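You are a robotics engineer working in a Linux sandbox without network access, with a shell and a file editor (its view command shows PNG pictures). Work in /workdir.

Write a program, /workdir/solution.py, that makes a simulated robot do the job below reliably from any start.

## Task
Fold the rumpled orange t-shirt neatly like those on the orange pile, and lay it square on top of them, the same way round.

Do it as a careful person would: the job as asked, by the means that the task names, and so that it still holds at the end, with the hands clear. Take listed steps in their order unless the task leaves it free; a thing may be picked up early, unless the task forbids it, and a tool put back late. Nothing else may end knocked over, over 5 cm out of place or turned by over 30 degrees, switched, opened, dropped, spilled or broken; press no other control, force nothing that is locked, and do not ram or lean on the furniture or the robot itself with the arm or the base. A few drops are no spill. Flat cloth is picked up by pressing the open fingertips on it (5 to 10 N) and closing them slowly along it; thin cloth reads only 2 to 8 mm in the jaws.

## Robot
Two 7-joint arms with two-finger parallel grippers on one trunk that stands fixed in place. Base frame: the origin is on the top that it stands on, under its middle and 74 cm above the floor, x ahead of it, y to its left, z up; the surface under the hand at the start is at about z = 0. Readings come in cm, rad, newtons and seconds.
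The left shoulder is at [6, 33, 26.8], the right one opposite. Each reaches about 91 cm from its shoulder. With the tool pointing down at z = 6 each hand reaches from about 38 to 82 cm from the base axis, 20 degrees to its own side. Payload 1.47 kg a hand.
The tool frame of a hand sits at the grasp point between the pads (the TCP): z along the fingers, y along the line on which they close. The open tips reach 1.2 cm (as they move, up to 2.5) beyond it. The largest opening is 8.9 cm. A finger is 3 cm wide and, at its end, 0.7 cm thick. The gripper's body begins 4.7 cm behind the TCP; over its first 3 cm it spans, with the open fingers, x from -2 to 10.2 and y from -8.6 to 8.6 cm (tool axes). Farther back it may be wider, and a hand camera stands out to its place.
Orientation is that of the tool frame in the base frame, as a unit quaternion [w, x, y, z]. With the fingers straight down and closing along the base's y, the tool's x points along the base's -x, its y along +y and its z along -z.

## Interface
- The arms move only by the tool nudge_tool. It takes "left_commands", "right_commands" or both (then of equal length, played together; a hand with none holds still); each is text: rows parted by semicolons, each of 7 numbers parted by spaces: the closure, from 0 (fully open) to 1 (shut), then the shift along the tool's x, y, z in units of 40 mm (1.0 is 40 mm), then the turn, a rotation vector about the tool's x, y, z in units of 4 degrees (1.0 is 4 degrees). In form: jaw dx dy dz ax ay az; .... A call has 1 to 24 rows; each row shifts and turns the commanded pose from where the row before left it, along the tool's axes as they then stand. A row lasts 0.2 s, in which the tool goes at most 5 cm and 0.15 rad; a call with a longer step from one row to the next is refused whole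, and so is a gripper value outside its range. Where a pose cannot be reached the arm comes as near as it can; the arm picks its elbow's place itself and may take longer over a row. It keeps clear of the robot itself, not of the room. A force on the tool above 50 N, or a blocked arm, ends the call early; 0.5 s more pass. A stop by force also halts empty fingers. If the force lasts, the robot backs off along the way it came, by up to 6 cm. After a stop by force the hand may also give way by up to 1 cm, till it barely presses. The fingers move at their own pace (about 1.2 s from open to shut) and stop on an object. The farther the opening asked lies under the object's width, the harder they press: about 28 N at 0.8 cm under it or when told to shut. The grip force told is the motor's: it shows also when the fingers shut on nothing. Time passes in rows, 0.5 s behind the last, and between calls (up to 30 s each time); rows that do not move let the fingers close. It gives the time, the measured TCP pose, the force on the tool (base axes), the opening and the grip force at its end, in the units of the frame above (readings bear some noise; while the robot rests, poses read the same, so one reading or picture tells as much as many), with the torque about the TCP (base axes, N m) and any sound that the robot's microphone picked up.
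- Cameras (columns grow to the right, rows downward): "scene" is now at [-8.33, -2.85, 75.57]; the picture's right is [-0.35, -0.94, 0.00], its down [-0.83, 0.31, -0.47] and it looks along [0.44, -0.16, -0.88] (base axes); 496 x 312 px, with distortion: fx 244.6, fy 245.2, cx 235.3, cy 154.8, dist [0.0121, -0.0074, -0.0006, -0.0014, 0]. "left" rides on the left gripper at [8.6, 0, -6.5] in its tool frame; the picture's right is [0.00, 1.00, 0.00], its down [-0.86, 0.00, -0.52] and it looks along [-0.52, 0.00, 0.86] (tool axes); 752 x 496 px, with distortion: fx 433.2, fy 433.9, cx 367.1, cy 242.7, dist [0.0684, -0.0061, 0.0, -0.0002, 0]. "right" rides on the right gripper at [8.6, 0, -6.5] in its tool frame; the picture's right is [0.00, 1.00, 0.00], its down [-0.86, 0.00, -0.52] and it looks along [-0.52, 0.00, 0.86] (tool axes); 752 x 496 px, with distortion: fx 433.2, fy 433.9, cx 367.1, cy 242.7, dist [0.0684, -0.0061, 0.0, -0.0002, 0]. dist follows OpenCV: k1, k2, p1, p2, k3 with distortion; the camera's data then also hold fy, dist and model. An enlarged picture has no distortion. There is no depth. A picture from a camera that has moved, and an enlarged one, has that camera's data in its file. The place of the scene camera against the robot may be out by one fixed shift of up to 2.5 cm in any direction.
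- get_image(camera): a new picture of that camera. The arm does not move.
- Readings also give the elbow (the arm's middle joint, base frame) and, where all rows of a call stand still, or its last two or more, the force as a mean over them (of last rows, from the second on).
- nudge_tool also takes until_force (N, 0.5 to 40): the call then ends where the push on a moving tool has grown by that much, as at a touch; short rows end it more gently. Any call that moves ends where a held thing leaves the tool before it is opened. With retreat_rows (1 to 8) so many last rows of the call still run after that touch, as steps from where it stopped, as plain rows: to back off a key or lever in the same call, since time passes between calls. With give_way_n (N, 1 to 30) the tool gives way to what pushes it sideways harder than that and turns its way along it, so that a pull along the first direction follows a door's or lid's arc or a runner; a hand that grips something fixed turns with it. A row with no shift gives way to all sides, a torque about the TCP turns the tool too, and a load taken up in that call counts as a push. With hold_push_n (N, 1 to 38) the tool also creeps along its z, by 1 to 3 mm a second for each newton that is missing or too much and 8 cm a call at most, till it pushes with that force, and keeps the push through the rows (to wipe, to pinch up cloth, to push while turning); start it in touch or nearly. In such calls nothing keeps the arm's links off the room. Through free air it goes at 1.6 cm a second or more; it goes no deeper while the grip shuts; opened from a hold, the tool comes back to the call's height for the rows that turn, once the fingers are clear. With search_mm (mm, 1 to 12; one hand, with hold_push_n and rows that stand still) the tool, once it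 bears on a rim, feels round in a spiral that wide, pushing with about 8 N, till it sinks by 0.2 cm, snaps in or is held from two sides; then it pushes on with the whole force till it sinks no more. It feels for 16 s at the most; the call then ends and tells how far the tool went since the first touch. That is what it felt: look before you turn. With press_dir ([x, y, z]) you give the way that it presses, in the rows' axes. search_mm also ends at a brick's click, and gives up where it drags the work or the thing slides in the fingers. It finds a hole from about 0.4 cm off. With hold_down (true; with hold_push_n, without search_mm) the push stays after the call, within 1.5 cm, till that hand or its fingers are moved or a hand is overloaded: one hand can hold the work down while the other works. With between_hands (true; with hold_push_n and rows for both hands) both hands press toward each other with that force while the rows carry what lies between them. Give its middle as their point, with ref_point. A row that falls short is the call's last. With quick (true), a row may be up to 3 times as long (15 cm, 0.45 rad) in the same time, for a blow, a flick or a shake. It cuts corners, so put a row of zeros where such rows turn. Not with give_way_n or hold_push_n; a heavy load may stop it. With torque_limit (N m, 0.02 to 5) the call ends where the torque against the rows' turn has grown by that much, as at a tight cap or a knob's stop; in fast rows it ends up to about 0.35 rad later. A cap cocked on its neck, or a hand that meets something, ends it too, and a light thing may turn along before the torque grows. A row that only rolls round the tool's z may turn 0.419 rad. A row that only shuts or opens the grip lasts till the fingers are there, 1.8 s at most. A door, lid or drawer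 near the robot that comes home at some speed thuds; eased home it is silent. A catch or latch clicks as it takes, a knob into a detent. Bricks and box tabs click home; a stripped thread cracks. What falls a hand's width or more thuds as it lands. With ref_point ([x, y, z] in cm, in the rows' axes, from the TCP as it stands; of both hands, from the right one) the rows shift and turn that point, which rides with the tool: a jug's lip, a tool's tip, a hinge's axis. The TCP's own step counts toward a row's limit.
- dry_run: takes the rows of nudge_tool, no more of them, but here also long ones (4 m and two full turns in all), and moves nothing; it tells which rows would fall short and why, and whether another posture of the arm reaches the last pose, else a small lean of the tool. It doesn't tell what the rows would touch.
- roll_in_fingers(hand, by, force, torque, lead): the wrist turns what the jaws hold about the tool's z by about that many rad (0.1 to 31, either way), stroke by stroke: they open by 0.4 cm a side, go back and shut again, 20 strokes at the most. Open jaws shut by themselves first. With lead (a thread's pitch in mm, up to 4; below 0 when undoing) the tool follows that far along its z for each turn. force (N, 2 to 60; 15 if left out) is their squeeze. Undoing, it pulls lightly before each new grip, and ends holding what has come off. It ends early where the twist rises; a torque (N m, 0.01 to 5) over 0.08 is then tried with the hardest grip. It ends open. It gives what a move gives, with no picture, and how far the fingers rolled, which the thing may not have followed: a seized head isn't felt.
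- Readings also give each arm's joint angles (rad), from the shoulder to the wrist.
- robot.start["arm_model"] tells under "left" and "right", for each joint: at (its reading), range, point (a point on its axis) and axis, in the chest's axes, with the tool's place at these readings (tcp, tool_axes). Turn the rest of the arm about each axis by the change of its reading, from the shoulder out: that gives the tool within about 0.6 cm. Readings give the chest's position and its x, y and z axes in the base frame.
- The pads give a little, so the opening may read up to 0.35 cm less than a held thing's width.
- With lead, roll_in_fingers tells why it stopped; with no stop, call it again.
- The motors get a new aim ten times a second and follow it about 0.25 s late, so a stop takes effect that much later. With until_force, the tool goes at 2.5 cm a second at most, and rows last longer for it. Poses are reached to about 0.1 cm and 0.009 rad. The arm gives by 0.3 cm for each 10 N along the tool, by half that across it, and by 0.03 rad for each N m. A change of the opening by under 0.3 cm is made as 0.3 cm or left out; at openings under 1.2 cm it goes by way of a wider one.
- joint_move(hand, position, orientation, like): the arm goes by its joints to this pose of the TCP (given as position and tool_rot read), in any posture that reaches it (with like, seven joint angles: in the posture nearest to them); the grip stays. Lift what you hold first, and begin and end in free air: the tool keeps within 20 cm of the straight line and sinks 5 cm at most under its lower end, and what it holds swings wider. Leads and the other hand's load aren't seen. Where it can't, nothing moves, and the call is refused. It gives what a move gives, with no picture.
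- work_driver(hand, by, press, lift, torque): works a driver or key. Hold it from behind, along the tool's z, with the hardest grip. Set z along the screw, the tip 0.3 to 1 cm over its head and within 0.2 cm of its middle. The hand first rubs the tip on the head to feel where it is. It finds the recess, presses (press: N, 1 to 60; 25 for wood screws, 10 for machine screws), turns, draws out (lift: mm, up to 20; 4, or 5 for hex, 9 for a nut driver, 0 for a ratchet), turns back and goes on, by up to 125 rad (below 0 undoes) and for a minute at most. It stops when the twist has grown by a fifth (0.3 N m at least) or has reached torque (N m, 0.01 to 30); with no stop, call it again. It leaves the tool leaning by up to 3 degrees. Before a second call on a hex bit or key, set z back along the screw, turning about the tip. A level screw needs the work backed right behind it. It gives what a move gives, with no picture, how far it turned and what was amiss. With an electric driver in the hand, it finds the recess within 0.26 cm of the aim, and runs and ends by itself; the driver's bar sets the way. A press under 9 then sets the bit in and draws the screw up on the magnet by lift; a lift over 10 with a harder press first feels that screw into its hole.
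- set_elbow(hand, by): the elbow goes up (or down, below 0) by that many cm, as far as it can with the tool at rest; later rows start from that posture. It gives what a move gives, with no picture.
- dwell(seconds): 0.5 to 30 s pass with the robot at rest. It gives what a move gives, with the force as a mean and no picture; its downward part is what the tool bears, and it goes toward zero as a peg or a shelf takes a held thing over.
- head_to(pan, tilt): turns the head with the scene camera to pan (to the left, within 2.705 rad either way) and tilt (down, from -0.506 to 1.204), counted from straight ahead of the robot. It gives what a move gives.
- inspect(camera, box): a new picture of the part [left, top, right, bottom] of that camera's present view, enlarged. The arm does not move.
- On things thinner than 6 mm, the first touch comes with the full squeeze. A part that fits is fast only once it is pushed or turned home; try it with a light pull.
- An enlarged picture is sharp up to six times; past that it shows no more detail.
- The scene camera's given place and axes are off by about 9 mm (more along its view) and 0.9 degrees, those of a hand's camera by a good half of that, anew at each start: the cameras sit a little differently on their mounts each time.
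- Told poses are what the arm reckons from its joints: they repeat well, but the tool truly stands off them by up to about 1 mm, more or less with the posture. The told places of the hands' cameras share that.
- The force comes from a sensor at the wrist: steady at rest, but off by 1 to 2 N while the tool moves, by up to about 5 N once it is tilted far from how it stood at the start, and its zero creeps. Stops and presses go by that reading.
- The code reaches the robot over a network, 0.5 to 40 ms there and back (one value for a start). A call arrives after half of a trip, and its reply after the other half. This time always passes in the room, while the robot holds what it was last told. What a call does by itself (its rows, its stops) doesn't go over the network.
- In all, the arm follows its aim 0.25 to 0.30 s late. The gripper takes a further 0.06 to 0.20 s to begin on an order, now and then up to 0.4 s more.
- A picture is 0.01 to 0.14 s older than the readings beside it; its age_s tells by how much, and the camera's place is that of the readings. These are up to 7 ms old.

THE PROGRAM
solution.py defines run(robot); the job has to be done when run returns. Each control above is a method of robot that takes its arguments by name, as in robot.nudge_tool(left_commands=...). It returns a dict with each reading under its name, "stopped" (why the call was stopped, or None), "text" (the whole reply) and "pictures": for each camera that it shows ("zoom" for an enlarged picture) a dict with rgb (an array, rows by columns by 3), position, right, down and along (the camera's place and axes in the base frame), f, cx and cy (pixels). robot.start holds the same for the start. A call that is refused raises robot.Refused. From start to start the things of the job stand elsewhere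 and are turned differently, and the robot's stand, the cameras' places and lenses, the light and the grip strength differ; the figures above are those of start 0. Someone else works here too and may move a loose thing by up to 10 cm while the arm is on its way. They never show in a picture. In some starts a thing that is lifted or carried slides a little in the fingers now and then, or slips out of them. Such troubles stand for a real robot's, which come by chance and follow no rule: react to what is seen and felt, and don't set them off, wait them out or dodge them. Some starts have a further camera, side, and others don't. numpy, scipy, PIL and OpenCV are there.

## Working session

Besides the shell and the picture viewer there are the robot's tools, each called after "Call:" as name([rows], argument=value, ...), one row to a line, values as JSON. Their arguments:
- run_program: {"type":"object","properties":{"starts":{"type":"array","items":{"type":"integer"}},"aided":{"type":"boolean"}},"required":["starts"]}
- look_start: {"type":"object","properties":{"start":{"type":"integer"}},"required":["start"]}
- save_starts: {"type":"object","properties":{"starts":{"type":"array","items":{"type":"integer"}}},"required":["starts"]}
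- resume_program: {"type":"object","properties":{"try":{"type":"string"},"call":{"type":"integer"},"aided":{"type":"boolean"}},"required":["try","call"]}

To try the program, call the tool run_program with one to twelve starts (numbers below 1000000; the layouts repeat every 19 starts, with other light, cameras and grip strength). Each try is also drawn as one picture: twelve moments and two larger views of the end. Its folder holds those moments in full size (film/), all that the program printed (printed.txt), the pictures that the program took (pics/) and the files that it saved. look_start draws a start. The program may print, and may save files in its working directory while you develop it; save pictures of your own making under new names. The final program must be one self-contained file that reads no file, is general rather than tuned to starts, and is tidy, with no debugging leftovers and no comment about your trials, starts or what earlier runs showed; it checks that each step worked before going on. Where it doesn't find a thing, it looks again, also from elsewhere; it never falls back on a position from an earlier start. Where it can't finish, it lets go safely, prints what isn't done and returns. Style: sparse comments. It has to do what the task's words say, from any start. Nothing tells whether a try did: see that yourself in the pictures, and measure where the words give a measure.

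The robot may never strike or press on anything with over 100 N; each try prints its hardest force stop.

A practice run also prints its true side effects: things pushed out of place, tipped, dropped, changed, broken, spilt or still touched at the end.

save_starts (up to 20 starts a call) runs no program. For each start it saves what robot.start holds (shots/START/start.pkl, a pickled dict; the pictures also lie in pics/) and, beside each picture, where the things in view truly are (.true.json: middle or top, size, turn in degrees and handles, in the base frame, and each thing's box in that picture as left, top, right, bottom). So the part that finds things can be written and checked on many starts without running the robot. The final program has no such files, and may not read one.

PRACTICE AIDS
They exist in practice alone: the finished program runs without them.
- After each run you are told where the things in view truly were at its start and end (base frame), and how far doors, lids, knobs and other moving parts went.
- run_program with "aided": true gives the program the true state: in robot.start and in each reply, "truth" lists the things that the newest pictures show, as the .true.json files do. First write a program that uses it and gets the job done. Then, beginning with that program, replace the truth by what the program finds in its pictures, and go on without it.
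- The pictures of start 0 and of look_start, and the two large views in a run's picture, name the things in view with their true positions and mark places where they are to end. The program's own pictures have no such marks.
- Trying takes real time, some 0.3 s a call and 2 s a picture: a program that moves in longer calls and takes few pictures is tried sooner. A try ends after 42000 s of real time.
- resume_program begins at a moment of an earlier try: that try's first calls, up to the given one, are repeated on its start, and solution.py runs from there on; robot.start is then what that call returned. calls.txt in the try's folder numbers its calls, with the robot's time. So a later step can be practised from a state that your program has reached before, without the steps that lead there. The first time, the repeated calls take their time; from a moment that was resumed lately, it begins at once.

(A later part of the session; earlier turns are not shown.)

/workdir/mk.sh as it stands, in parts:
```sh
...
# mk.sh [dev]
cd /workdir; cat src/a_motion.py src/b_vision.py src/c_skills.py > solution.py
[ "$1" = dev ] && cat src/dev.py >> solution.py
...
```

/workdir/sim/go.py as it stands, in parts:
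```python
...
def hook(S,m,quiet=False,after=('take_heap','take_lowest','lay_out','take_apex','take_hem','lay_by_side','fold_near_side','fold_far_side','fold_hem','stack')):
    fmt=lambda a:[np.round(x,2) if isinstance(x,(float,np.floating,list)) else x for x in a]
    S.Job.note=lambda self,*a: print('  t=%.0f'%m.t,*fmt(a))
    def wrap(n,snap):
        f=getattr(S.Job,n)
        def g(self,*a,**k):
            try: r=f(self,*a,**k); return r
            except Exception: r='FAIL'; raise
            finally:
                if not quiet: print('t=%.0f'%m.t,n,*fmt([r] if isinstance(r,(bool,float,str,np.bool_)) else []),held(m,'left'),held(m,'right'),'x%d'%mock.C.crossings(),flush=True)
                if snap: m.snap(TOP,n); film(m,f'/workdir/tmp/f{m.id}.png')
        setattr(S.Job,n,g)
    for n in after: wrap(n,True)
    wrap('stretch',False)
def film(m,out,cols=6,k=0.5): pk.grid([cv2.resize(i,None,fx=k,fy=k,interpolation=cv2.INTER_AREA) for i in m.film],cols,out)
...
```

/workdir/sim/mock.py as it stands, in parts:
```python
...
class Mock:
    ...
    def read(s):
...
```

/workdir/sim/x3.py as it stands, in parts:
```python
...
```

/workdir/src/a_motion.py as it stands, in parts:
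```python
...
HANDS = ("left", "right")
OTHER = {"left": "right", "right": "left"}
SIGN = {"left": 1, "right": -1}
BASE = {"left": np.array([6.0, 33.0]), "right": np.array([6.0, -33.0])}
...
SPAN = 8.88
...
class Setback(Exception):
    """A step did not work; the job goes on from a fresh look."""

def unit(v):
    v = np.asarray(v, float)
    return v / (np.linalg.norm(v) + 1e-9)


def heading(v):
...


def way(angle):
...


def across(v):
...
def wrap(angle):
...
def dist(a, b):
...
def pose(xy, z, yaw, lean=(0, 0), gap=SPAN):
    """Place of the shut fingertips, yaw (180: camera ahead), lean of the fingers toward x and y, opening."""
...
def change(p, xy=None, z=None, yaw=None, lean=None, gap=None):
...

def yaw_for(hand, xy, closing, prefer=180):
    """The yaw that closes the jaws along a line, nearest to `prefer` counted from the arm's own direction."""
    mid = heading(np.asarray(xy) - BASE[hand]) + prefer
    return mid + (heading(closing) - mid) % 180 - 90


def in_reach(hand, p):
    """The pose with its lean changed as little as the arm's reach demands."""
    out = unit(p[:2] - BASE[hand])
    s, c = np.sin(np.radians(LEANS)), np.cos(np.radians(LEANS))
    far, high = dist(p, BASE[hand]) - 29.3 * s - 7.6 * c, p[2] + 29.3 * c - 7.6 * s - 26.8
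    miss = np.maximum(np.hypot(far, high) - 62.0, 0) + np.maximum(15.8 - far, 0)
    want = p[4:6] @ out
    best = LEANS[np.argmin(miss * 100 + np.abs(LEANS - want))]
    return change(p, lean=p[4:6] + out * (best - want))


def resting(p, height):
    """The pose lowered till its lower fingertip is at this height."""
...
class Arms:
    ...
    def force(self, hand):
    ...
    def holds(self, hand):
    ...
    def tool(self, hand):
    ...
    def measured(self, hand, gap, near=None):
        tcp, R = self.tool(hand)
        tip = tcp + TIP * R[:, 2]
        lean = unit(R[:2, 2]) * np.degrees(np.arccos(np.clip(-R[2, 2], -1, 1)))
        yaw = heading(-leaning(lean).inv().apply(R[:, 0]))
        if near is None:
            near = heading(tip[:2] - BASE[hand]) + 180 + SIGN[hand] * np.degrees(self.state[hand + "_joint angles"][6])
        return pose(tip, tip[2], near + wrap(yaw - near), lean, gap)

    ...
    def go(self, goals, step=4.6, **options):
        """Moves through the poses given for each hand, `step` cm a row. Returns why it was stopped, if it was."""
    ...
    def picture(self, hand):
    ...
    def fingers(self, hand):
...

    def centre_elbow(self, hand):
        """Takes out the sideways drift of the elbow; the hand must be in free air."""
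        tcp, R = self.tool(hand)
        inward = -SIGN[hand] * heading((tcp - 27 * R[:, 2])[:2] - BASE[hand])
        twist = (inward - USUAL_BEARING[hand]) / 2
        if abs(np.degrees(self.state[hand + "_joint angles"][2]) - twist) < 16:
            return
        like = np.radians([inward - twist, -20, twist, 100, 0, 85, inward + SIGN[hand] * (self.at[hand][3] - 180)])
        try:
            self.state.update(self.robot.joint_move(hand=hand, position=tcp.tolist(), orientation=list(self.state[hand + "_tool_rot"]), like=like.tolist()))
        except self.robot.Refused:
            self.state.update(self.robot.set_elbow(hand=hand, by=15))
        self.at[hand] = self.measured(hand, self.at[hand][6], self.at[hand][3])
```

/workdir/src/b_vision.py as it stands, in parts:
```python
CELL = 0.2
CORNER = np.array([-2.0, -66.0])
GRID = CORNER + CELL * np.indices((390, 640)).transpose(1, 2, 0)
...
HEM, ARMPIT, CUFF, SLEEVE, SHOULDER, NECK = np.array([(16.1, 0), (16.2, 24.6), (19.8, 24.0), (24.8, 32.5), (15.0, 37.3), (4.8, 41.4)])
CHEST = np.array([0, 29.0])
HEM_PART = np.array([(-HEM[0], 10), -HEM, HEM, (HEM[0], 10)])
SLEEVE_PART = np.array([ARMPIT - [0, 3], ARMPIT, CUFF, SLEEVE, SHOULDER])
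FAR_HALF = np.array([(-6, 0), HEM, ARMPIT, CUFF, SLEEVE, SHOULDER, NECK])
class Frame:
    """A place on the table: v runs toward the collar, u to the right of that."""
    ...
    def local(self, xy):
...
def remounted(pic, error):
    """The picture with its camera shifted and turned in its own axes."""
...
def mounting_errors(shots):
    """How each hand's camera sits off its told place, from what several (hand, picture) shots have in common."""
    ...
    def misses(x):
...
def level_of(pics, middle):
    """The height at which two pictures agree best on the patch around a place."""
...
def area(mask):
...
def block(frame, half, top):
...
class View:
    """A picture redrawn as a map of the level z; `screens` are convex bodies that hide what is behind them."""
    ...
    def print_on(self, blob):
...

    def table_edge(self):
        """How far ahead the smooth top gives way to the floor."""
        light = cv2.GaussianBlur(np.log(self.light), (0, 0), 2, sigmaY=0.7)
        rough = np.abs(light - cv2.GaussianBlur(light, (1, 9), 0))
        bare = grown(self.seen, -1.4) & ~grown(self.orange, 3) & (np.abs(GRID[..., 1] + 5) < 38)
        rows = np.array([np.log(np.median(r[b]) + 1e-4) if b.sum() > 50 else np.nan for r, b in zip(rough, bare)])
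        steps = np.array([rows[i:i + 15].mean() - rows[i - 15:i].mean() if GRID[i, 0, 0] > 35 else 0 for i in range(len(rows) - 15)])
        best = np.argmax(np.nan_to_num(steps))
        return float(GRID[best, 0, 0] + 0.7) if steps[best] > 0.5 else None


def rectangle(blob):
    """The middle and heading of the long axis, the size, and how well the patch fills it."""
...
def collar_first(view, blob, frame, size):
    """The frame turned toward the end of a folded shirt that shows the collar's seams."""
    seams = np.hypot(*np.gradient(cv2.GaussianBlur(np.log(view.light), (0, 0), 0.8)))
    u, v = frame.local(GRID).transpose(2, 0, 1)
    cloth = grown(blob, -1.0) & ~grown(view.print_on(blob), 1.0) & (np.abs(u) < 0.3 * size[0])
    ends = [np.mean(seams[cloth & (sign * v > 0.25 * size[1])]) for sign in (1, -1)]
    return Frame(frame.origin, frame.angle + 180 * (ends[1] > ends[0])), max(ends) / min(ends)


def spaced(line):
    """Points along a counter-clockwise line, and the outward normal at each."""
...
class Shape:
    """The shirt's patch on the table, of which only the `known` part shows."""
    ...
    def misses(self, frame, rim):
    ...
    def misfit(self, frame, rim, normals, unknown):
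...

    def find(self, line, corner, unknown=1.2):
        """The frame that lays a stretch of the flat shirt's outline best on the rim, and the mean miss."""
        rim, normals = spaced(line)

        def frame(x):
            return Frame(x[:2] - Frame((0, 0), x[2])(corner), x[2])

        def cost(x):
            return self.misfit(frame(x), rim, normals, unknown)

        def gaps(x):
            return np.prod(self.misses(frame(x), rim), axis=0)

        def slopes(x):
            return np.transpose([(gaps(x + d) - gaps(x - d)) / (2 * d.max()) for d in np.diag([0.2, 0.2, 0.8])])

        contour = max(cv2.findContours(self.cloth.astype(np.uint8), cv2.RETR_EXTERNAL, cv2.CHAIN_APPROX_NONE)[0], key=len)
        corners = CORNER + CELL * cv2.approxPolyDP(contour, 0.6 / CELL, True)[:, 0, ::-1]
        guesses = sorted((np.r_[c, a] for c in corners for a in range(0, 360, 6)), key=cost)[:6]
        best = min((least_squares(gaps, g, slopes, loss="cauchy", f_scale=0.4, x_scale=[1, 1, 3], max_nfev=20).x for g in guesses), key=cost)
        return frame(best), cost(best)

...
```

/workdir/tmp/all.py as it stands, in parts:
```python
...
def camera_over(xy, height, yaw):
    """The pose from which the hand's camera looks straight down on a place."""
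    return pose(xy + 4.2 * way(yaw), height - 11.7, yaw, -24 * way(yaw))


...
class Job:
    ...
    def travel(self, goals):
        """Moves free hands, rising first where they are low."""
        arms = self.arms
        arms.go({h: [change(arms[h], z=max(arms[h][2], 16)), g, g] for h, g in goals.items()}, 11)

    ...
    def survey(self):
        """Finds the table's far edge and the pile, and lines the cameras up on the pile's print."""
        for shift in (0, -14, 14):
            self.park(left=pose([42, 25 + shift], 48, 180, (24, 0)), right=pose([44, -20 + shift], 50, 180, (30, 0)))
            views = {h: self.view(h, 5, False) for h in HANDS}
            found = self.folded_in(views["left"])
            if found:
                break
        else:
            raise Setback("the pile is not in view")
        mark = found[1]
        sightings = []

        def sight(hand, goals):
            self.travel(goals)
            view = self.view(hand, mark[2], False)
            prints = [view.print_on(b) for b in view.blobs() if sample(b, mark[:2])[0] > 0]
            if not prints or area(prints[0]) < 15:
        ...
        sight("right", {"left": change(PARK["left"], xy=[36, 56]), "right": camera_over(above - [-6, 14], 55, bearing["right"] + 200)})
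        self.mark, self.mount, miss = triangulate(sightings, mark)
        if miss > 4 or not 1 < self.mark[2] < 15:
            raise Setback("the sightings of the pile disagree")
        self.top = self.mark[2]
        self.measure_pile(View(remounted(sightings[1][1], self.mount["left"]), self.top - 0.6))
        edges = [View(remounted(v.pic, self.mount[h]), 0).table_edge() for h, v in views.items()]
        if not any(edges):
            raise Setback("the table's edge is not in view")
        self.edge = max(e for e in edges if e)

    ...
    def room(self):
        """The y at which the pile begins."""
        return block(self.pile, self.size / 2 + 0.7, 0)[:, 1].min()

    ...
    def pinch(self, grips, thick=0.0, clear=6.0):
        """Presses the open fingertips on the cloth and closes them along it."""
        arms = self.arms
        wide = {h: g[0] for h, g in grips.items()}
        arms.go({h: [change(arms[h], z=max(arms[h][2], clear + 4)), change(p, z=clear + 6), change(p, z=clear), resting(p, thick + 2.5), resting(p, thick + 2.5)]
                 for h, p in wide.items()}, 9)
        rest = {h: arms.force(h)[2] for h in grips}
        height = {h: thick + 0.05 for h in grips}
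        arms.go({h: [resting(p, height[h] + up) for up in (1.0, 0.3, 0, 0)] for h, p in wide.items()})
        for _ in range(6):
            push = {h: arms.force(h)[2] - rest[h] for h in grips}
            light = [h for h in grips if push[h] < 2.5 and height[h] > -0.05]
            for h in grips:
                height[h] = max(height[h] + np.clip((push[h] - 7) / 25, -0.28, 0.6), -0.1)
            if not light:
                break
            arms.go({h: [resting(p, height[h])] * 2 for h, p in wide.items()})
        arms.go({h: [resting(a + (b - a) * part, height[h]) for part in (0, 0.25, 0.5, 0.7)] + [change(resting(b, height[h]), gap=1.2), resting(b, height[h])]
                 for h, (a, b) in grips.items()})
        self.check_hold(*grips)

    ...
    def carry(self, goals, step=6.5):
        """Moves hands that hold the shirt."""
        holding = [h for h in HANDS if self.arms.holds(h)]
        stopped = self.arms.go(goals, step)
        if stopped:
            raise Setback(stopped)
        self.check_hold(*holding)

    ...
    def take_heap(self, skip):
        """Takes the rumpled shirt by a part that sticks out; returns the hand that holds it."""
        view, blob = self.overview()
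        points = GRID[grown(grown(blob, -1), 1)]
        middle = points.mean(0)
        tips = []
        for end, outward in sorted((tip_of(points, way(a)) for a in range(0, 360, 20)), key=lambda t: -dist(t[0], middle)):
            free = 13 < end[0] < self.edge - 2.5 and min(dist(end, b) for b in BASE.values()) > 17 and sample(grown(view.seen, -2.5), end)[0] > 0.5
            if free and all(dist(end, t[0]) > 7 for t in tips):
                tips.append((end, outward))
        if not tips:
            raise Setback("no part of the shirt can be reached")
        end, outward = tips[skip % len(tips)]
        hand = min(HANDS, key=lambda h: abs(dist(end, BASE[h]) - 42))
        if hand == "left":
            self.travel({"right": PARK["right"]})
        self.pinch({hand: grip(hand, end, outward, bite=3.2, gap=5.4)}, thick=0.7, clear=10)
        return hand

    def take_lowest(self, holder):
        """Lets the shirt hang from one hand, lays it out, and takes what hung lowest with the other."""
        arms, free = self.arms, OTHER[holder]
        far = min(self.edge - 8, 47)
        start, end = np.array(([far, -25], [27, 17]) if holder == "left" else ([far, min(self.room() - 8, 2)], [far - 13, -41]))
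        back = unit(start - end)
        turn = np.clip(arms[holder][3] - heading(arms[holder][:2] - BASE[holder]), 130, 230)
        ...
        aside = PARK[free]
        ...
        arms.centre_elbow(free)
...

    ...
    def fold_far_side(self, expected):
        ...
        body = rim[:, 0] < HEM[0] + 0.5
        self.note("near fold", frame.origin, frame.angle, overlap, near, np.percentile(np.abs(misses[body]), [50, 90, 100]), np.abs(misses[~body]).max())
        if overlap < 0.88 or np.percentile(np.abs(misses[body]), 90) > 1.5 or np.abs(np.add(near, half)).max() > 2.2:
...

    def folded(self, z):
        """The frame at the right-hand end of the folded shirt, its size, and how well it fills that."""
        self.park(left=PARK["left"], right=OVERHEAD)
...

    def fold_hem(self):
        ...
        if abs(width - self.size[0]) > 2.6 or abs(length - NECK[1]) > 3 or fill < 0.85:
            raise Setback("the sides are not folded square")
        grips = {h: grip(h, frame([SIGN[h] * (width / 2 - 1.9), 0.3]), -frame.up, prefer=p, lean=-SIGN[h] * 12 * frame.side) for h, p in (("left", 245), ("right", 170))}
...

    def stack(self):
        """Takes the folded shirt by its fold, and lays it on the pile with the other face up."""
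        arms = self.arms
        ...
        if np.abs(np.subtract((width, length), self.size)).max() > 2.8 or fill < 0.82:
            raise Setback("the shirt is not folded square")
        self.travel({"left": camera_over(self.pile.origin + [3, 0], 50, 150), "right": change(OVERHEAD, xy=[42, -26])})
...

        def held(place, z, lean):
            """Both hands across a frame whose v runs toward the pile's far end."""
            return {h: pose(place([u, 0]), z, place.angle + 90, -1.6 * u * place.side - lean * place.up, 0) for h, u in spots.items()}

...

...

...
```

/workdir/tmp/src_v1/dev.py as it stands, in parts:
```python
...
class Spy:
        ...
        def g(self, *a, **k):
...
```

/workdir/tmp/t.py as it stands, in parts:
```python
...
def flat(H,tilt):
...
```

```bash
cd /workdir; python3 - <<'E'
s=open('src/b_vision.py').read()
a=s.index('    def find(self')
s=s[:a]+'''    def find(self, line, corner, side=1, near=None, angles=range(0, 360, 6), unknown=1.2):
        """The frame that lays a stretch of the flat shirt's outline best on the rim, and the mean miss."""
        (rim, normals), corner = spaced(line[::side] * [side, 1]), corner * [side, 1]

        def frame(x):
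            return Frame(x[:2] - Frame((0, 0), x[2])(corner), x[2])

        def cost(x):
            return self.misfit(frame(x), rim, normals, unknown)

        def gaps(x):
            return np.prod(self.misses(frame(x), rim), axis=0)

        def slopes(x):
            return np.transpose([(gaps(x + d) - gaps(x - d)) / (2 * d.max()) for d in np.diag([0.2, 0.2, 0.8])])

        contour = max(cv2.findContours(self.cloth.astype(np.uint8), cv2.RETR_EXTERNAL, cv2.CHAIN_APPROX_NONE)[0], key=len)
        places = list(CORNER + CELL * cv2.approxPolyDP(contour, 0.6 / CELL, True)[:, 0, ::-1])
        if near:
            places = [p for p in places if dist(p, near(corner)) < 3.5] + [near(corner)]
            angles = near.angle + np.array([-12, -6, 0, 6, 12])
        guesses = sorted((np.r_[p, a] for p in places for a in angles), key=cost)[:6]
        best = min((least_squares(gaps, g, slopes, loss="cauchy", f_scale=0.4, x_scale=[1, 1, 3], max_nfev=20).x for g in guesses), key=cost)
        return frame(best), cost(best)

    def hem(self):
        """The shirt's frame if its hem lies flat."""
        frame, miss = self.find(HEM_PART, HEM)
        return frame if miss < 0.32 else None

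    def sleeves(self):
        """For each side on which a sleeve lies flat, the shirt's frame as that sleeve tells it."""
        fits = {side: self.find(SLEEVE_PART, SLEEVE, side) for side in (1, -1)}
        return {side: frame for side, (frame, miss) in fits.items() if miss < 0.36}

    def hem_corner(self, near, side):
        """The shirt's frame as one hem corner tells it, if that lies flat about where `near` puts it."""
        frame, miss = self.find(CORNER_PART, HEM, side, near)
        return frame if miss < 0.3 and dist(frame(HEM * [side, 1]), near(HEM * [side, 1])) < 3.5 else None
'''
s=s.replace("SLEEVE_PART = np","CORNER_PART = np.array([(7, 0), HEM, (HEM[0], 12)])\nSLEEVE_PART = np")
s=s.replace('''    def table_edge(self):''','''    def shows_print(self, place):
        spot = self.seen & (np.linalg.norm(GRID - place, axis=2) < 5.5)
        cloth = spot & self.orange
        return cloth.any() and area(spot & ~self.orange & (self.light > 0.9 * np.median(self.light[cloth]))) > 5

    def table_edge(self):''')
open('src/b_vision.py','w').write(s)

m=open('src/a_motion.py').read()
m=m.replace('''

def unit(v):''','''

class Missed(Setback):
    """A pinch took no cloth; the shirt lies as before."""


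class GiveUp(Exception):
    """The job cannot be finished."""


def unit(v):''',1)
a=m.index('def yaw_for'); b=m.index('def in_reach')
m=m[:a]+'''def bearing(hand, xy):
    return heading(np.asarray(xy[:2]) - BASE[hand])


'''+m[b:]
m=m.replace("near = heading(tip[:2] - BASE[hand]) + 180","near = bearing(hand, tip) + 180").replace("heading((tcp - 27 * R[:, 2])[:2] - BASE[hand])","bearing(hand, tcp - 27 * R[:, 2])")
m=m.replace('''    def centre_elbow''','''    def body(self, hand):
        tcp, R = self.tool(hand)
        return tcp + np.array([(x, y, z) for x in (-5, 11.5) for y in (-5.5, 5.5) for z in (-4.5, -26)]) @ R.T

    def centre_elbow''')
open('src/a_motion.py','w').write(m)
E
cat > src/c_skills.py <<'E'


TIME_LIMIT = 700
BITE = 2.2
SLEEVE_SPOT, HEM_SPOT = np.array([24.6, 31.7]), np.array([16.1, 1.7])
# With a side of the shirt in the hands: how far each is from the shirt's middle line, and how near to the robot it may come.
SIDE_REACH, NEAREST = {"left": 23.3, "right": 14.2}, {"left": 11.5, "right": 19.0}
PARK = {"left": pose([38, 34], 42, 170, (12, 0)), "right": pose([38, -38], 36, 180, (8, 0))}
OVERHEAD = pose([41, -15], 53, 180, (23, 0))


def camera_over(xy, height, yaw):
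    """The pose from which the hand's camera looks straight down on a place."""
    return pose(xy + 4.2 * way(yaw), height - 11.7, yaw, -24 * way(yaw))


def pull(height):
    """How much farther cloth is drawn along the table when its held edge is raised."""
    return height ** 2 / (height + 9)


def height_for(extra):
    return max((extra + np.sqrt(extra ** 2 + 36 * extra)) / 2, 1.2) if extra > 0 else 1.2


def spot(frame, uv, side):
    """A place on the shirt's side edge and the way out from it."""
    return frame(uv * [side, 1]), side * frame.side


def clearance(hold):
    """By how much the arms can take a pair of spots; below zero where they cross or fall short."""
    if hold["right"][1] is None:
        return -1
    left, right = (np.linspace(BASE[h], hold[h][0], 30) for h in HANDS)
    ranges = [dist(hold[h][0], BASE[h]) for h in HANDS]
    return min(np.linalg.norm(left[:, None] - right, axis=2).min() - 17, 77 - max(ranges), min(ranges) - 16, min(left[-1, 0], right[-1, 0]) - 11)


def shared_out(a, b):
    hold = max({"left": a, "right": b}, {"left": b, "right": a}, key=clearance)
    return hold if clearance(hold) > 0 else None


def span(hold):
    """How far apart the hands may be once they have these spots."""
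    return dist(hold["left"][0], hold["right"][0]) - 2 * sum(outward is not None for _, outward in hold.values())


def arc(start, end, high):
    """Poses that turn a held edge over like a page."""
    path = []
    for angle in np.linspace(0, np.pi, 9)[1:]:
        p = start + (end - start) * (1 - np.cos(angle)) / 2
        path.append(change(p, z=p[2] + max(high - start[2] / 2, 0) * np.sin(angle)))
    return path


class Job:
    def __init__(self, robot):
        self.arms = Arms(robot)
        self.mount = {h: np.zeros(6) for h in HANDS}
        self.edge = self.pile = self.size = self.top = self.mark = None
        self.tries = 0

    # Looking

    def travel(self, goals):
        """Moves free hands, rising first where they are low."""
        arms = self.arms
        arms.go({h: [change(arms[h], z=max(arms[h][2], 16)), g, g] for h, g in goals.items()}, 11)

    def park(self, **goals):
        self.travel(goals)
        for h in goals:
            self.arms.centre_elbow(h)

    def view(self, hand, z=0.5, behind_pile=True):
        arms = self.arms
        pic = remounted(arms.picture(hand), self.mount[hand])
        screens = arms.fingers(hand)
        if arms.holds(OTHER[hand]) and not arms.holds(hand):
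            screens += arms.fingers(OTHER[hand]) + [arms.body(OTHER[hand])]
        if behind_pile:
            screens.append(block(self.pile, self.size / 2 + 1.3, self.top + 0.3))
        return View(pic, z, screens)

    def shirt(self, view):
        table = (np.abs(GRID[..., 1]) < 55) & (GRID[..., 0] > 0) & (GRID[..., 0] < self.edge + 1)
        blobs = [b & table for b in view.blobs() if area(b & table) > 60]
        return Shape(max(blobs, key=area), view.seen & (GRID[..., 0] < self.edge - 0.3)) if blobs else None

    def look(self, z=0.5):
        """A view from above and the shirt in it. The left hand may keep its hold."""
        if self.arms.state["t"] > TIME_LIMIT:
            raise GiveUp("the time is up")
        for hand, place in (("right", OVERHEAD), ("right", change(OVERHEAD, xy=[32, -34])), ("left", change(OVERHEAD, xy=[38, 16]))):
            goals = {**PARK, hand: place}
            if self.arms.holds("left"):
                del goals["left"]
            self.park(**goals)
            view = self.view(hand, z)
            shape = self.shirt(view)
            if shape:
                return view, shape
            self.put_down(*HANDS)
        raise GiveUp("the shirt is nowhere in view")

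    def folded_in(self, view):
        """The most rectangular patch with a print, and the middle of that print."""
        found = [b for b in view.blobs() if area(b) > 200 and area(view.print_on(b)) > 15 and rectangle(b)[2] > 0.78]
        if not found:
            return None, None
        blob = max(found, key=lambda b: rectangle(b)[2])
        return blob, GRID[view.print_on(blob)].mean(0)

    def survey(self):
        """Lines the hands' cameras up, and finds the table's far edge and the pile."""
        arms, shots = self.arms, []

        def shoot(**goals):
            self.travel(goals)
            arms.go({h: arms[h] for h in goals})
            shots.extend((h, arms.picture(h)) for h in goals)

        def level_view(index, z):
            hand, pic = shots[index]
            return View(remounted(pic, self.mount[hand]), z)

        for shift in (0, -14, 14):
            self.park(left=pose([42, 25 + shift], 48, 180, (24, 0)), right=pose([44, -20 + shift], 50, 180, (30, 0)))
            mark = self.folded_in(self.view("left", 5, False))[1]
            if mark is not None:
                break
        else:
            raise Setback("the pile is not in view")
        shoot(**arms.at)
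        above = np.maximum(mark, [32, 22])
        shoot(left=camera_over(above, 50, bearing("left", above) + 255), right=pose([38, -24], 46, 265, (5, 0)))
        shoot(left=camera_over(above, 50, bearing("left", above) + 95), right=pose([38, -36], 46, 95, (5, 0)))
        shoot(left=pose([40, 10], 46, 95, (5, 0)))
        shoot(left=camera_over(mark + [16, 3], 50, 175), right=OVERHEAD)
        self.mount = mounting_errors(shots)
        self.top = level_of([level_view(i, 0).pic for i in (2, 7)], mark)
        if not self.top:
            raise Setback("the pictures of the pile disagree")
        edges = [e for e in (level_view(i, 0).table_edge() for i in (0, 1, 7, 8)) if e]
        if not edges:
            raise Setback("the table's edge is not in view")
        self.edge = float(np.median(edges))
        self.measure_pile(level_view(4, self.top - 0.6))

    def measure_pile(self, view):
        blob, mark = self.folded_in(view)
        if blob is None:
            raise Setback("the pile is not in view")
        frame, self.size, _ = rectangle(blob)
        self.pile, self.mark = collar_first(view, blob, frame, self.size), mark

    def pile_view(self, z):
        self.travel({"left": camera_over(np.maximum(self.pile.origin, [30, 18]), 50, 150), "right": change(OVERHEAD, xy=[42, -26])})
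        return self.view("left", z, False)

    def room(self):
        """The y at which the pile begins."""
        return block(self.pile, self.size / 2 + 0.7, 0)[:, 1].min()

    # Gripping

    def grip(self, hand, edge, outward, wish, lean=(0, 0), bite=BITE, gap=4.4, slope=0):
        """Open and shut pose for pinching an edge, at a yaw near `wish`; the jaws turn to stay level where the hand has to lean."""
        lean = in_reach(hand, pose(edge - outward * bite / 2, 0, 0, lean - outward * slope))[4:6]

        def closing(yaw):
            return way(yaw + 90) * np.copysign(1, way(yaw + 90) @ outward)

        def cost(yaw):
            tilt = closing(yaw) @ lean
            return abs(wrap(heading(closing(yaw)) - heading(outward))) + 0.3 * max(abs(yaw - wish) - 45, 0) + 6 * max(-slope - 4 - tilt, tilt - 3, 0)

        yaw = min(bearing(hand, edge) + np.arange(42, 319, 2), key=cost)
        half = gap / 2 * (closing(yaw) @ outward)
        middle = edge + outward * (half - bite)
        middle[0] = min(middle[0], self.edge - 1.2 - gap / 2 * abs(closing(yaw)[0]))
        wide = pose(middle, 0, yaw, lean, gap)
        return wide, change(wide, xy=middle - closing(yaw) * half, gap=0)

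    def pinch(self, grips, thick=0.0, clear=6.0):
        """Presses the open fingertips on the cloth and closes them along it."""
        arms = self.arms
        wide = {h: g[0] for h, g in grips.items()}
        stopped = arms.go({h: [change(arms[h], z=max(arms[h][2], clear + 4)), change(p, z=clear + 6), change(p, z=clear), resting(p, thick + 2.5), resting(p, thick + 2.5)]
                           for h, p in wide.items()}, 9)
        if stopped:
            raise Setback(stopped)
        rest = {h: arms.force(h)[2] for h in grips}
        height = {h: thick + 0.05 for h in grips}
        arms.go({h: [resting(p, height[h] + up) for up in (1.0, 0.3, 0, 0)] for h, p in wide.items()})
        for _ in range(6):
            push = {h: arms.force(h)[2] - rest[h] for h in grips}
            light = [h for h in grips if push[h] < 2.5 and height[h] > -0.05]
            for h in grips:
                height[h] = max(height[h] + np.clip((push[h] - 7) / 25, -0.28, 0.6), -0.1)
            if not light:
                break
            arms.go({h: [resting(p, height[h])] * 2 for h, p in wide.items()})
        arms.go({h: [resting(a + (b - a) * part, height[h]) for part in (0, 0.35, 0.7, 1, 1)] for h, (a, b) in grips.items()})
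        if not all(arms.holds(h) for h in grips):
            raise Missed("a pinch took no cloth")

    def carry(self, goals, step=6.5):
        """Moves hands that hold the shirt."""
        holding = [h for h in HANDS if self.arms.holds(h)]
        stopped = self.arms.go(goals, step)
        if stopped or not all(self.arms.holds(h) for h in holding):
            raise Setback(stopped or "the shirt slipped from a hand")

    def sweep(self, *stations, step=6.5):
        self.carry({h: [station[h] for station in stations] for h in HANDS}, step)

    def release(self, away, lower=False):
        """Opens each hand and draws it off the cloth in the given direction."""
        paths = {}
        for h, direction in away.items():
            here = change(self.arms[h], z=min(self.arms[h][2], 1.5)) if lower else self.arms[h]
            p = change(here, gap=3.6)
            paths[h] = [here] * lower + [p] + [change(p, xy=p[:2] + out * direction, z=p[2] + up) for out, up in ((1.5, 0.6), (2.5, 3), (2.5, 8))]
        self.arms.go(paths)

    def put_down(self, *hands):
        """Sets down what these hands hold."""
        away = {h: 0.4 * way(90 * SIGN[h]) for h in hands if self.arms.holds(h)}
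        if away:
            self.release(away, lower=True)

    # Spreading

    def take(self, hold, wishes, chord):
        """Takes a pair of spots; returns by how much the hands must turn to stand along `chord`."""
        turn = wrap(chord - heading(hold["left"][0] - hold["right"][0]))
        fresh = {h: s for h, s in hold.items() if s[1] is not None}
        self.put_down(*fresh)
        self.pinch({h: self.grip(h, *s, wishes[h] - turn) for h, s in fresh.items()})
        return turn

    def take_tip(self, tips):
        """Takes the shirt by one of these corners; returns the hand that holds it."""
        options = [(h, *t) for t in tips for h in HANDS[::-1] if 19 < dist(t[0], BASE[h]) < 64 and t[0][0] > 12 and SIGN[h] * t[0][1] > -25]
        if not options:
            raise GiveUp("no part of the shirt can be reached")
        hand, end, outward = options[self.tries % len(options)]
        self.put_down("left")
        self.travel({OTHER[hand]: PARK[OTHER[hand]]})
        self.pinch({hand: self.grip(hand, end, outward, bearing(hand, end) + 170, bite=3.2, gap=5.4)}, thick=0.7, clear=10)
        return hand

    def take_lowest(self, holder):
        """Lets the shirt hang from one hand, lays it out, and takes what hung lowest with the other.

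        Returns how far apart the hands may be, and by how much they must turn to stand side by side."""
        arms, free, room = self.arms, OTHER[holder], self.room()
        if holder == "left":
            start, end = np.array([(min(self.edge - 9, 46), -28), (24, min(room - 6, 14))])
        else:
            start, end = np.array([(min(self.edge - 9, 50), min(room - 9, 6)), (25, min(room - 52, -39))])
        back, yaw = unit(start - end), np.clip(arms[holder][3] - bearing(holder, arms[holder]), 130, 230)
        high = pose(start, 54, bearing(holder, start) + yaw, (10, 0), 0)
        low = pose(end, 17, heading(back) + 90 + 180 * (holder == "left") * (heading(back) < 0), (0, 0), 0)
        lifted = change(arms[holder], z=max(arms[holder][2], 50 if arms[holder][1] > room - 2 else 25))
        aside, watch = PARK[free], pose(start + [1, 0] - 7 * back, 38, 180, (18, 0))
        self.carry({holder: [lifted, high, high, high], free: [change(arms[free], z=max(arms[free][2], 20), gap=SPAN), aside]}, 7.5)
        arms.centre_elbow(free)
        self.carry({holder: [(high + low) / 2, low, low], free: [aside, (aside + watch) / 2, watch]}, 6)
        shape = self.shirt(self.view(free))
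        tip, outward = shape.tip(back) if shape else (end, back)
        if dist(tip, end) < 20:
            raise Missed("the shirt did not unfold")
        turn = wrap(90 - heading(back * SIGN[free]))
        self.pinch({free: self.grip(free, tip, outward, 180 - turn)}, thick=0.1)
        return min(dist(tip, end) + 4, 46), turn

    def lay_out(self, length, turn, depth=32):
        """Hangs the shirt between the hands and draws `depth` of it over the far edge onto the table."""
        arms, edge, middle = self.arms, self.edge, min(self.room() - 26.5, -12.5)
        yaws = {"left": np.clip(arms["left"][3] + turn, 90, 215), "right": np.clip(arms["right"][3] + turn, 155, 270)}

        def line(x, z, lean):
            return {h: pose([x, middle + SIGN[h] * length / 2], z, yaws[h], (lean, 0), 0) for h in HANDS}

        near = np.clip(edge - 2 - depth, 23, 28.5)
        self.sweep({h: change(arms[h], z=max(arms[h][2], 14)) for h in HANDS}, line(edge - 12, 44, 15), line(edge + 1, 46, 20), line(edge + 1, 46, 20))
        self.sweep(line(edge + 3, 5, 22), line(edge - 8, 4, 15), line(near, max(height_for(near + depth + 2 - edge), 2.5), 0))

    def lay_by_side(self, hold, width):
        """Lays the shirt by a sleeve and a hem corner. Returns its middle line's x if it is face down and still in the hands."""
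        arms, edge = self.arms, self.edge
        ahead = SIDE_REACH["left"] - SIDE_REACH["right"]
        turn = self.take(hold, {"left": 90, "right": 130}, 90)
        yaws = {"left": 90, "right": 90 if arms["right"][3] + turn < 180 else 270}
        y = np.clip(self.room() - 1.5 - NECK[1], -40, -28) + HEM_SPOT[1]

        def hands(left, right):
            return {h: pose([x, y + width * (h == "left")], z, yaws[h], (lean, 0), 0) for h, (x, z, lean) in zip(HANDS, (left, right))}

        def drawn_to(middle):
            xs = {h: max(middle - SIDE_REACH[h], NEAREST[h]) for h in HANDS}
            return hands(*[(xs[h], height_for(xs[h] - middle + SIDE_REACH[h]), -18 * (h == "left")) for h in HANDS])

        hang = hands((edge + 1, 43 + ahead, 20), (edge + 1, 43, 20))
        self.sweep({h: change(arms[h], z=max(arms[h][2], 14)) for h in HANDS}, hands((edge - 14, 40 + ahead, 15), (edge - 10, 40, 15)), hang, hang)
        x = max(edge - 27, 23)
        middle = x + SIDE_REACH["left"] - pull(12)
        self.sweep(hands((edge + 3, 5 + ahead, 20), (edge + 3, 5, 20)), hands((edge - 3 - ahead, 5, 15), (edge - 5, 3, 15)),
                   hands((x, 12, 20), (middle - SIDE_REACH["right"] + pull(4), 4, 5)))
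        if self.view("left", 1.0).shows_print([middle, y - HEM_SPOT[1] + CHEST[1]]):
            self.sweep(drawn_to(min(edge - SLEEVE[0] - 3, 35)))
            self.put_down(*HANDS)
            return None
        middle = np.clip(edge - 26, 29, 35)
        self.sweep(drawn_to(middle))
        return middle

    def kept(self):
        return [(self.arms["left"][:2], None)] * self.arms.holds("left")

    def side_hold(self, view, shape, hem, sleeves):
        """A sleeve for the left hand and the hem corner below it for the right, and how far apart they are along the shirt."""
        options = []
        for side, frame in sleeves.items():
            corner = shape.hem_corner(frame, side)
            if corner:
                hold = {"left": spot(frame, SLEEVE_SPOT, side), "right": spot(corner, HEM_SPOT, side)}
                options.append((view.shows_print(frame(CHEST)) == (side > 0), hold, SLEEVE_SPOT[1] - HEM_SPOT[1]))
        for held in self.kept() if hem else []:
            u, v = hem.local(held[0]) + [0, pull(self.arms["left"][2])]
            self.note("kept", u, v)
            if abs(abs(u) - 22.3) < 3.5 and 28 < v < 36:
                options.append((True, {"left": held, "right": spot(hem, HEM_SPOT, np.sign(u))}, min(v + 0.5, SLEEVE_SPOT[1]) - HEM_SPOT[1]))
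        options = [o for o in options if clearance(o[1]) > 0]
        return max(options, key=lambda o: o[0])[1:] if options else None

    def sleeve_hold(self, shape, sleeves):
        spots = [spot(frame, SLEEVE_SPOT, side) for side, frame in sleeves.items()]
        for side, frame in sleeves.items():
            for tip in self.kept() + shape.tips():
                u, v = frame.local(tip[0])
                if side * u < -16 and abs(v - SLEEVE[1]) < 10:
                    spots.append(tip)
        return next(filter(None, (shared_out(spots[0], other) for other in spots[1:])), None)

    def neighbour_hold(self, shape):
        """The farthest corner, and another about a hem's length from it."""
        apex, *tips = sorted(shape.tips() + self.kept(), key=lambda t: -t[0][0]) or [None]
        tips = sorted((t for t in tips if 26 < dist(t[0], apex[0]) < 39), key=lambda t: abs(dist(t[0], apex[0]) - 2 * HEM[0]))
        return next(filter(None, (shared_out(apex, t) for t in tips)), None)

    def spread(self):
        """Lays the shirt out by ever better corners, till it lies face down with its near side in the hands."""
        arms, wishes = self.arms, {"left": 160, "right": 200}
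        holders = [h for h in HANDS if arms.holds(h)]
        if len(holders) == 2:
            self.release({holders.pop(): np.zeros(2)})
        if holders:
            self.lay_out(*self.take_lowest(holders[0]))
        stretched = bool(holders)
        while True:
            self.put_down("right")
            view, shape = self.look()
            hem, sleeves = shape.hem(), shape.sleeves()
            side, pair = self.side_hold(view, shape, hem, sleeves), self.sleeve_hold(shape, sleeves)
            guess = stretched and not sleeves and self.neighbour_hold(shape)
            corners = hem and shared_out(spot(hem, HEM_SPOT, 1), spot(hem, HEM_SPOT, -1)) or guess
            self.note("seen", "hem" if hem else "", list(sleeves), "->", "side" if side else "sleeves" if pair else "corners" if corners else "tip")
            stretched = False
            if side:
                middle = self.lay_by_side(*side)
                if middle:
                    return middle
            elif pair:
                self.lay_out(np.clip(span(pair), 43, 45.3), self.take(pair, wishes, 90))
            elif corners:
                self.lay_out(span(corners), self.take(corners, wishes, 90), 37)
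                self.put_down(*HANDS)
            else:
                tips = [spot(frame, SLEEVE_SPOT, s) for s, frame in sleeves.items()] + shape.tips()
                if arms.holds("left"):
                    tips.sort(key=lambda t: -t[0][0])
                self.lay_out(*self.take_lowest(self.take_tip(tips)))
                stretched = True

    # Folding

    def fold_near_side(self):
        arms, middle = self.arms, self.spread()
        crease = self.size[0] / 2 + 0.3
        paths = {}
        for h in HANDS:
            flap = SIDE_REACH[h] - crease
            paths[h] = arc(arms[h], change(arms[h], xy=[middle - crease + flap, arms[h][1]], z=1.3, lean=(-25, 0)), 0.7 * flap)
        self.carry(paths, 4.6)
        self.release({h: way(0) for h in HANDS})

    def fold_far_side(self):
        arms, half = self.arms, self.size[0] / 2
        view, shape = self.look()
        frame, miss = shape.find(FAR_HALF, HEM, angles=range(60, 121, 5), unknown=0.5)
        u, v = frame.local(shape.points).T
        near = [np.percentile(u[np.abs(v - at) < 4], 0.7) if (np.abs(v - at) < 4).any() else 0 for at in (6, 33)]
        self.note("near fold", frame.origin, frame.angle, miss, near, u.min(), v.min(), v.max())
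        if miss > 0.6 or np.abs(np.add(near, half)).max() > 3.5:
            raise Setback("the first side is not folded square")
        width = 2 * half + np.clip(-0.6 * (near[1] + half), -0.8, 0.8)
        crease = [frame([side + width + 0.3, at]) for side, at in zip(near, (6, 33))]
        outward = -across(unit(crease[1] - crease[0]))
        sleeve, corner = shape.sleeves().get(1, frame), shape.hem_corner(frame, 1) or frame
        self.pinch({"left": self.grip("left", *spot(sleeve, SLEEVE_SPOT, 1), 90), "right": self.grip("right", *spot(corner, HEM_SPOT, 1), 90)})
        shift = 35.5 - crease[0][0] + width / 2
        shift *= shift > 2
        paths = {}
        for h in HANDS:
            flap = (arms[h][:2] - crease[0]) @ outward
            start = change(arms[h], xy=arms[h][:2] + shift * outward, z=1.0)
            paths[h] = [start] * 2 + arc(start, change(start, xy=start[:2] - 2 * flap * outward, z=1.7, lean=25 * outward), 0.7 * flap)
        self.carry(paths, 4.6)
        self.release({h: -outward for h in HANDS})

    def folded(self, z):
        """The frame at the right-hand end of the folded shirt, its size, and how well it fills that."""
        frame, size, fill = rectangle(self.look(z)[1].cloth)
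        if abs(frame.up[1]) < 0.7:
            frame, size = Frame(frame.origin, frame.angle + 90), size[::-1]
        frame = Frame(frame.origin, frame.angle + 180 * (frame.up[1] < 0))
        self.note("folded", frame.origin, frame.angle, size, fill)
        return Frame(frame([0, -size[1] / 2]), frame.angle), size, fill

    def fold_hem(self):
        arms = self.arms
        frame, (width, length), fill = self.folded(0.9)
        if abs(width - self.size[0]) > 6 or abs(length - NECK[1]) > 5 or fill < 0.7:
            raise Setback("the sides are not folded square")
        apart = {h: -SIGN[h] * 12 * frame.side for h in HANDS}
        self.pinch({h: self.grip(h, frame([SIGN[h] * (width / 2 - 1.9), 0.3]), -frame.up, 180, apart[h]) for h in HANDS}, thick=0.25)
        crease = length - self.size[1] - 0.9
        paths = {}
        for h in HANDS:
            u, v = frame.local(arms[h][:2])
            end = change(arms[h], xy=frame([u, 2 * crease - v]), z=2.6, yaw=frame.angle + 90, lean=apart[h] - 25 * frame.up)
            paths[h] = arc(arms[h], end, 0.7 * (crease - v))
        self.carry(paths, 4.6)
        self.release({h: frame.up for h in HANDS})

    def stack(self):
        """Takes the folded shirt by its fold, and lays it on the pile with the other face up."""
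        self.measure_pile(self.pile_view(self.top - 0.6))
        frame, (width, length), fill = self.folded(1.2)
        if np.abs(np.subtract((width, length), self.size)).max() > 7 or fill < 0.7:
            raise Setback("the shirt is not folded square")
        pile, bite = self.pile, 2.8
        spots = {"left": 1.9 - width / 2, "right": width / 2 - 1.9}
        self.pinch({h: self.grip(h, frame([u, 0]), -frame.up, 180, -1.6 * u * frame.side, bite, 5.5, 20) for h, u in spots.items()}, thick=0.1)
        turn = wrap(pile.angle + 180 - frame.angle)

        def held(place, z, lean):
            """Both hands across a frame whose v runs toward the pile's far end."""
            return {h: pose(place([u, 0]), z, place.angle + 90, -1.6 * u * place.side - lean * place.up, 0) for h, u in spots.items()}

        def over(v, z, lean):
            return held(Frame(pile([0, -v]), frame.angle + turn), self.top + z, lean)

        half = self.size[1] / 2
        start = over(-half - 0.5, length + 1, 15)
        midway = Frame((frame([0, 14]) + pile([0, half])) / 2 + [5, 0], frame.angle + turn / 2)
        self.sweep(held(Frame(frame([0, 9]), frame.angle), 14, -5), held(Frame(frame([0, 15]), frame.angle), length + 6, 0),
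                   held(midway, self.top + length + 2, 5), start, start, start)
        end = length / 2 - bite
        self.sweep(over(-half, length - 4, 15), over(-2, 11, 20), over(end - 3, 4, 28), over(end, 1.5, 30), step=4)
        self.release({h: -pile.up for h in HANDS})

    def let_go(self):
        """Opens both hands where they are and clears them away."""
        self.release({h: np.zeros(2) for h in HANDS}, lower=all(self.arms[h][2] < 19 for h in HANDS))
        self.park(**PARK)

    def note(self, *a): pass


def run(robot):
    job = Job(robot)
    steps = [job.survey, job.fold_near_side, job.fold_far_side, job.fold_hem, job.stack]
    step = 0
    try:
        while step < len(steps):
            try:
                steps[step]()
                step, job.tries = step + 1, 0
            except Setback as setback:
                job.note("SETBACK", setback)
                job.tries += 1
                if step == 0 and job.tries > 2:
                    raise GiveUp(setback)
                if isinstance(setback, Missed):
                    job.let_go()
                if not isinstance(setback, Missed) or job.tries > 2:
                    step = min(step, 1)
    except GiveUp as reason:
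        print("Not done:", reason)
        job.let_go()
    job.park(**PARK)
E
sed -i 's/    return Frame(frame.origin, frame.angle + 180 \* (ends\[1\] > ends\[0\])), max(ends) \/ min(ends)/    return Frame(frame.origin, frame.angle + 180 * (ends[1] > ends[0]))/' src/b_vision.py
sed -i 's/^STAGES = .*/STAGES = "survey take_tip take take_lowest lay_out lay_by_side fold_near_side fold_far_side fold_hem stack let_go".split()/' src/dev.py
sed -i "s/after=('take_heap'.*'stack')/after=('take_tip','take_lowest','lay_out','lay_by_side','fold_near_side','fold_far_side','fold_hem','stack')/; s/wrap('stretch',False)/wrap('take',False)/" sim/go.py
./mk.sh dev; cd sim; timeout 500 python3 x3.py 0 4 14
```

```text
1049 solution.py
0 survey 0.0 [24.9, 16.7] 84.0 [-0.1 -0.1] -0.0 [19.4 23.5] 6.0 16
4 survey 0.0 [33.6, 31.8] 103.0 [-0.1  0.3] -0.0 [20.1 23.4] 6.1 16
14 survey 0.0 [28.4, 18.4] 89.0 [-0.   0.3] -0.0 [20.  23.4] 6.1 16
```

```bash
cd /workdir; sed -i 's/heading(back) + 90 + 180 \* (holder == "left") \* (heading(back) < 0)/heading(back) % 180 + 90/' src/c_skills.py; cd sim; (timeout 560 python3 x3.py 1 2 3 5 6 7 8 9 > ../tmp/a.txt 2>&1 &) ; timeout 560 python3 x3.py 10 11 12 13 15 16 17 18; sleep 5; cat ../tmp/a.txt; cat x1.py x2.py
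```

```text
10 survey 0.0 [29.3, 31.0] 111.0 [-0. -0.] -0.0 [19.3 23.4] 6.1 16
11 survey 0.0 [47.4, 26.6] 89.0 [ 0. -0.] 0.0 [19.4 23.5] 6.1 16
12 survey 0.0 [31.1, 19.7] 90.0 [-0.   0.1] 0.0 [19.6 23.4] 6.1 16
13 survey 0.0 [32.1, 26.1] 74.0 [ 0. -0.] -0.1 [19.4 23.4] 6.1 18
15 survey 0.0 [35.8, 34.4] 94.0 [0.  0.1] -0.1 [19.6 23.5] 6.0 18
16 survey 0.0 [27.5, 22.0] 69.0 [-0. -0.] 0.0 [19.4 23.4] 6.1 16
17 survey 0.0 [35.1, 16.9] 109.0 [-0.1  0.2] -0.1 [19.9 23.4] 6.1 16
18 survey 0.0 [31.3, 24.2] 122.0 [ 0. -0.] 0.0 [19.4 23.5] 6.1 16
import sys,time,mock,pk,numpy as np
exec(open('/workdir/src/a_motion.py').read())
TOP=((36,-8,110),(36,-8,0),(1,0,0),720)
def pinch(b,spots,floor=0,press=0.05):
    spots={h:in_reach(h,p) for h,p in spots.items()}
    b.go({h:[change(p,z=max(12,min(b[h][2],20))),change(p,z=floor+5)] for h,p in spots.items()},10)
    b.go({h:[resting(p,floor+1.6),resting(p,floor+press+.3),resting(p,floor+press)]+[resting(change(p,gap=g),floor+press) for g in p[6]*np.array([.75,.5,.3,0,0])] for h,p in spots.items()})
def opening(p,slide,gap=3):
    return [change(p,gap=gap),change(p,gap=gap),change(p,xy=p[:2]+slide,z=p[2]+1,gap=gap),change(p,xy=p[:2]+slide,z=p[2]+6,gap=gap)]
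def side_lay(m,b,xh,yh,extra=0,hi=1):
    def at(x,z,dx,dz,lean,y=yh,w=31.7+extra): return {'left':pose([x-dx,y+w],z+dz,90,lean,0),'right':pose([x,y],z,90,lean,0)}
    E=m.E
    up=at(44,42,0,8.7*hi,(0,0),w=31.7+extra+(1-hi)*1.1)
    b.go({h:[change(b[h],z=14),up[h],up[h],up[h]] for h in HANDS},7); m.snap(((-30,-12,45),(44,-12,28),(0,0,1),560))
    legs=[at(E+1,40,0,8.7*hi,(20,0)),at(E+3,5,0,8.7*hi,(20,0)),at(E-6,3,7,3,(15,0)),at(xh+10,2,8.7,0,(0,0)),at(xh,1.2,8.7,0,(-10,0))]
    b.go({h:[l[h] for l in legs] for h in HANDS},6.5)
if __name__=='__main__':
  ims=[]
  for k,(c,extra,hi) in enumerate([(1.25,0,1),(1.25,2.5,1),(1.25,2,0),(1.6,1.5,1)]):
    m=mock.Mock(10,flat=([33,-33],0,1),c=c); b=Arms(m)
    S,H=np.array([33+24.6,-.6]),np.array([33+15.6,-32.6])
    b.go({'left':pose([45,15],30,90),'right':pose([45,-30],30,90)},10)
    pinch(b,{'left':pose(S,0,90,gap=4.5),'right':pose(H,0,90,gap=4.5)})
    print(b.width('left'),b.width('right'))
    side_lay(m,b,18,-31,extra,hi); m.snap(TOP); print(m.t,m.keys().round(1).tolist(),mock.C.crossings())
    ims+=[i[::1,::1] for i in m.film]
  pk.grid([cv2.resize(i,None,fx=.62,fy=.62,interpolation=cv2.INTER_AREA) for i in ims[::2]+ims[1::2]],4)
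"""second half from a flat face-up shirt"""
import sys,go,mock,numpy as np
s=int(sys.argv[1]); kw={k:eval(v) for k,v in (a.split('=') for a in sys.argv[2:])}
S=go.load(); E=mock.EDGE.get(s%19,62.5); x=min(33,E-27); m=mock.Mock(s,flat=([x,-40 if E<55 else -37],0,1),**kw); go.hook(S,m)
j=S.Job(m)
try:
    j.survey(); print('survey',j.edge-m.E,j.pile.origin-m.pile['centre'][:2],round(S.wrap(j.pile.angle-90-m.pile['yaw']),1),j.size,round(j.top,2),m.t)
    K=m.keys()[:,:2]
    j.pinch({'left':S.grip('left',K[3],S.way(0),prefer=130),'right':S.grip('right',K[1]+[0,1.3],S.way(0),prefer=90)})
    j.stretch({'left':90,'right':90},9); j.lay_by_side()
    j.fold_far_side(j.fold_near_side()); j.fold_hem(); m.every=0.7; j.stack(); j.park(**S.PARK)
finally:
    m.snap(go.TOP,'end'); go.film(m,f'/workdir/tmp/f{s}.png'); print(m.score(),m.t)
```

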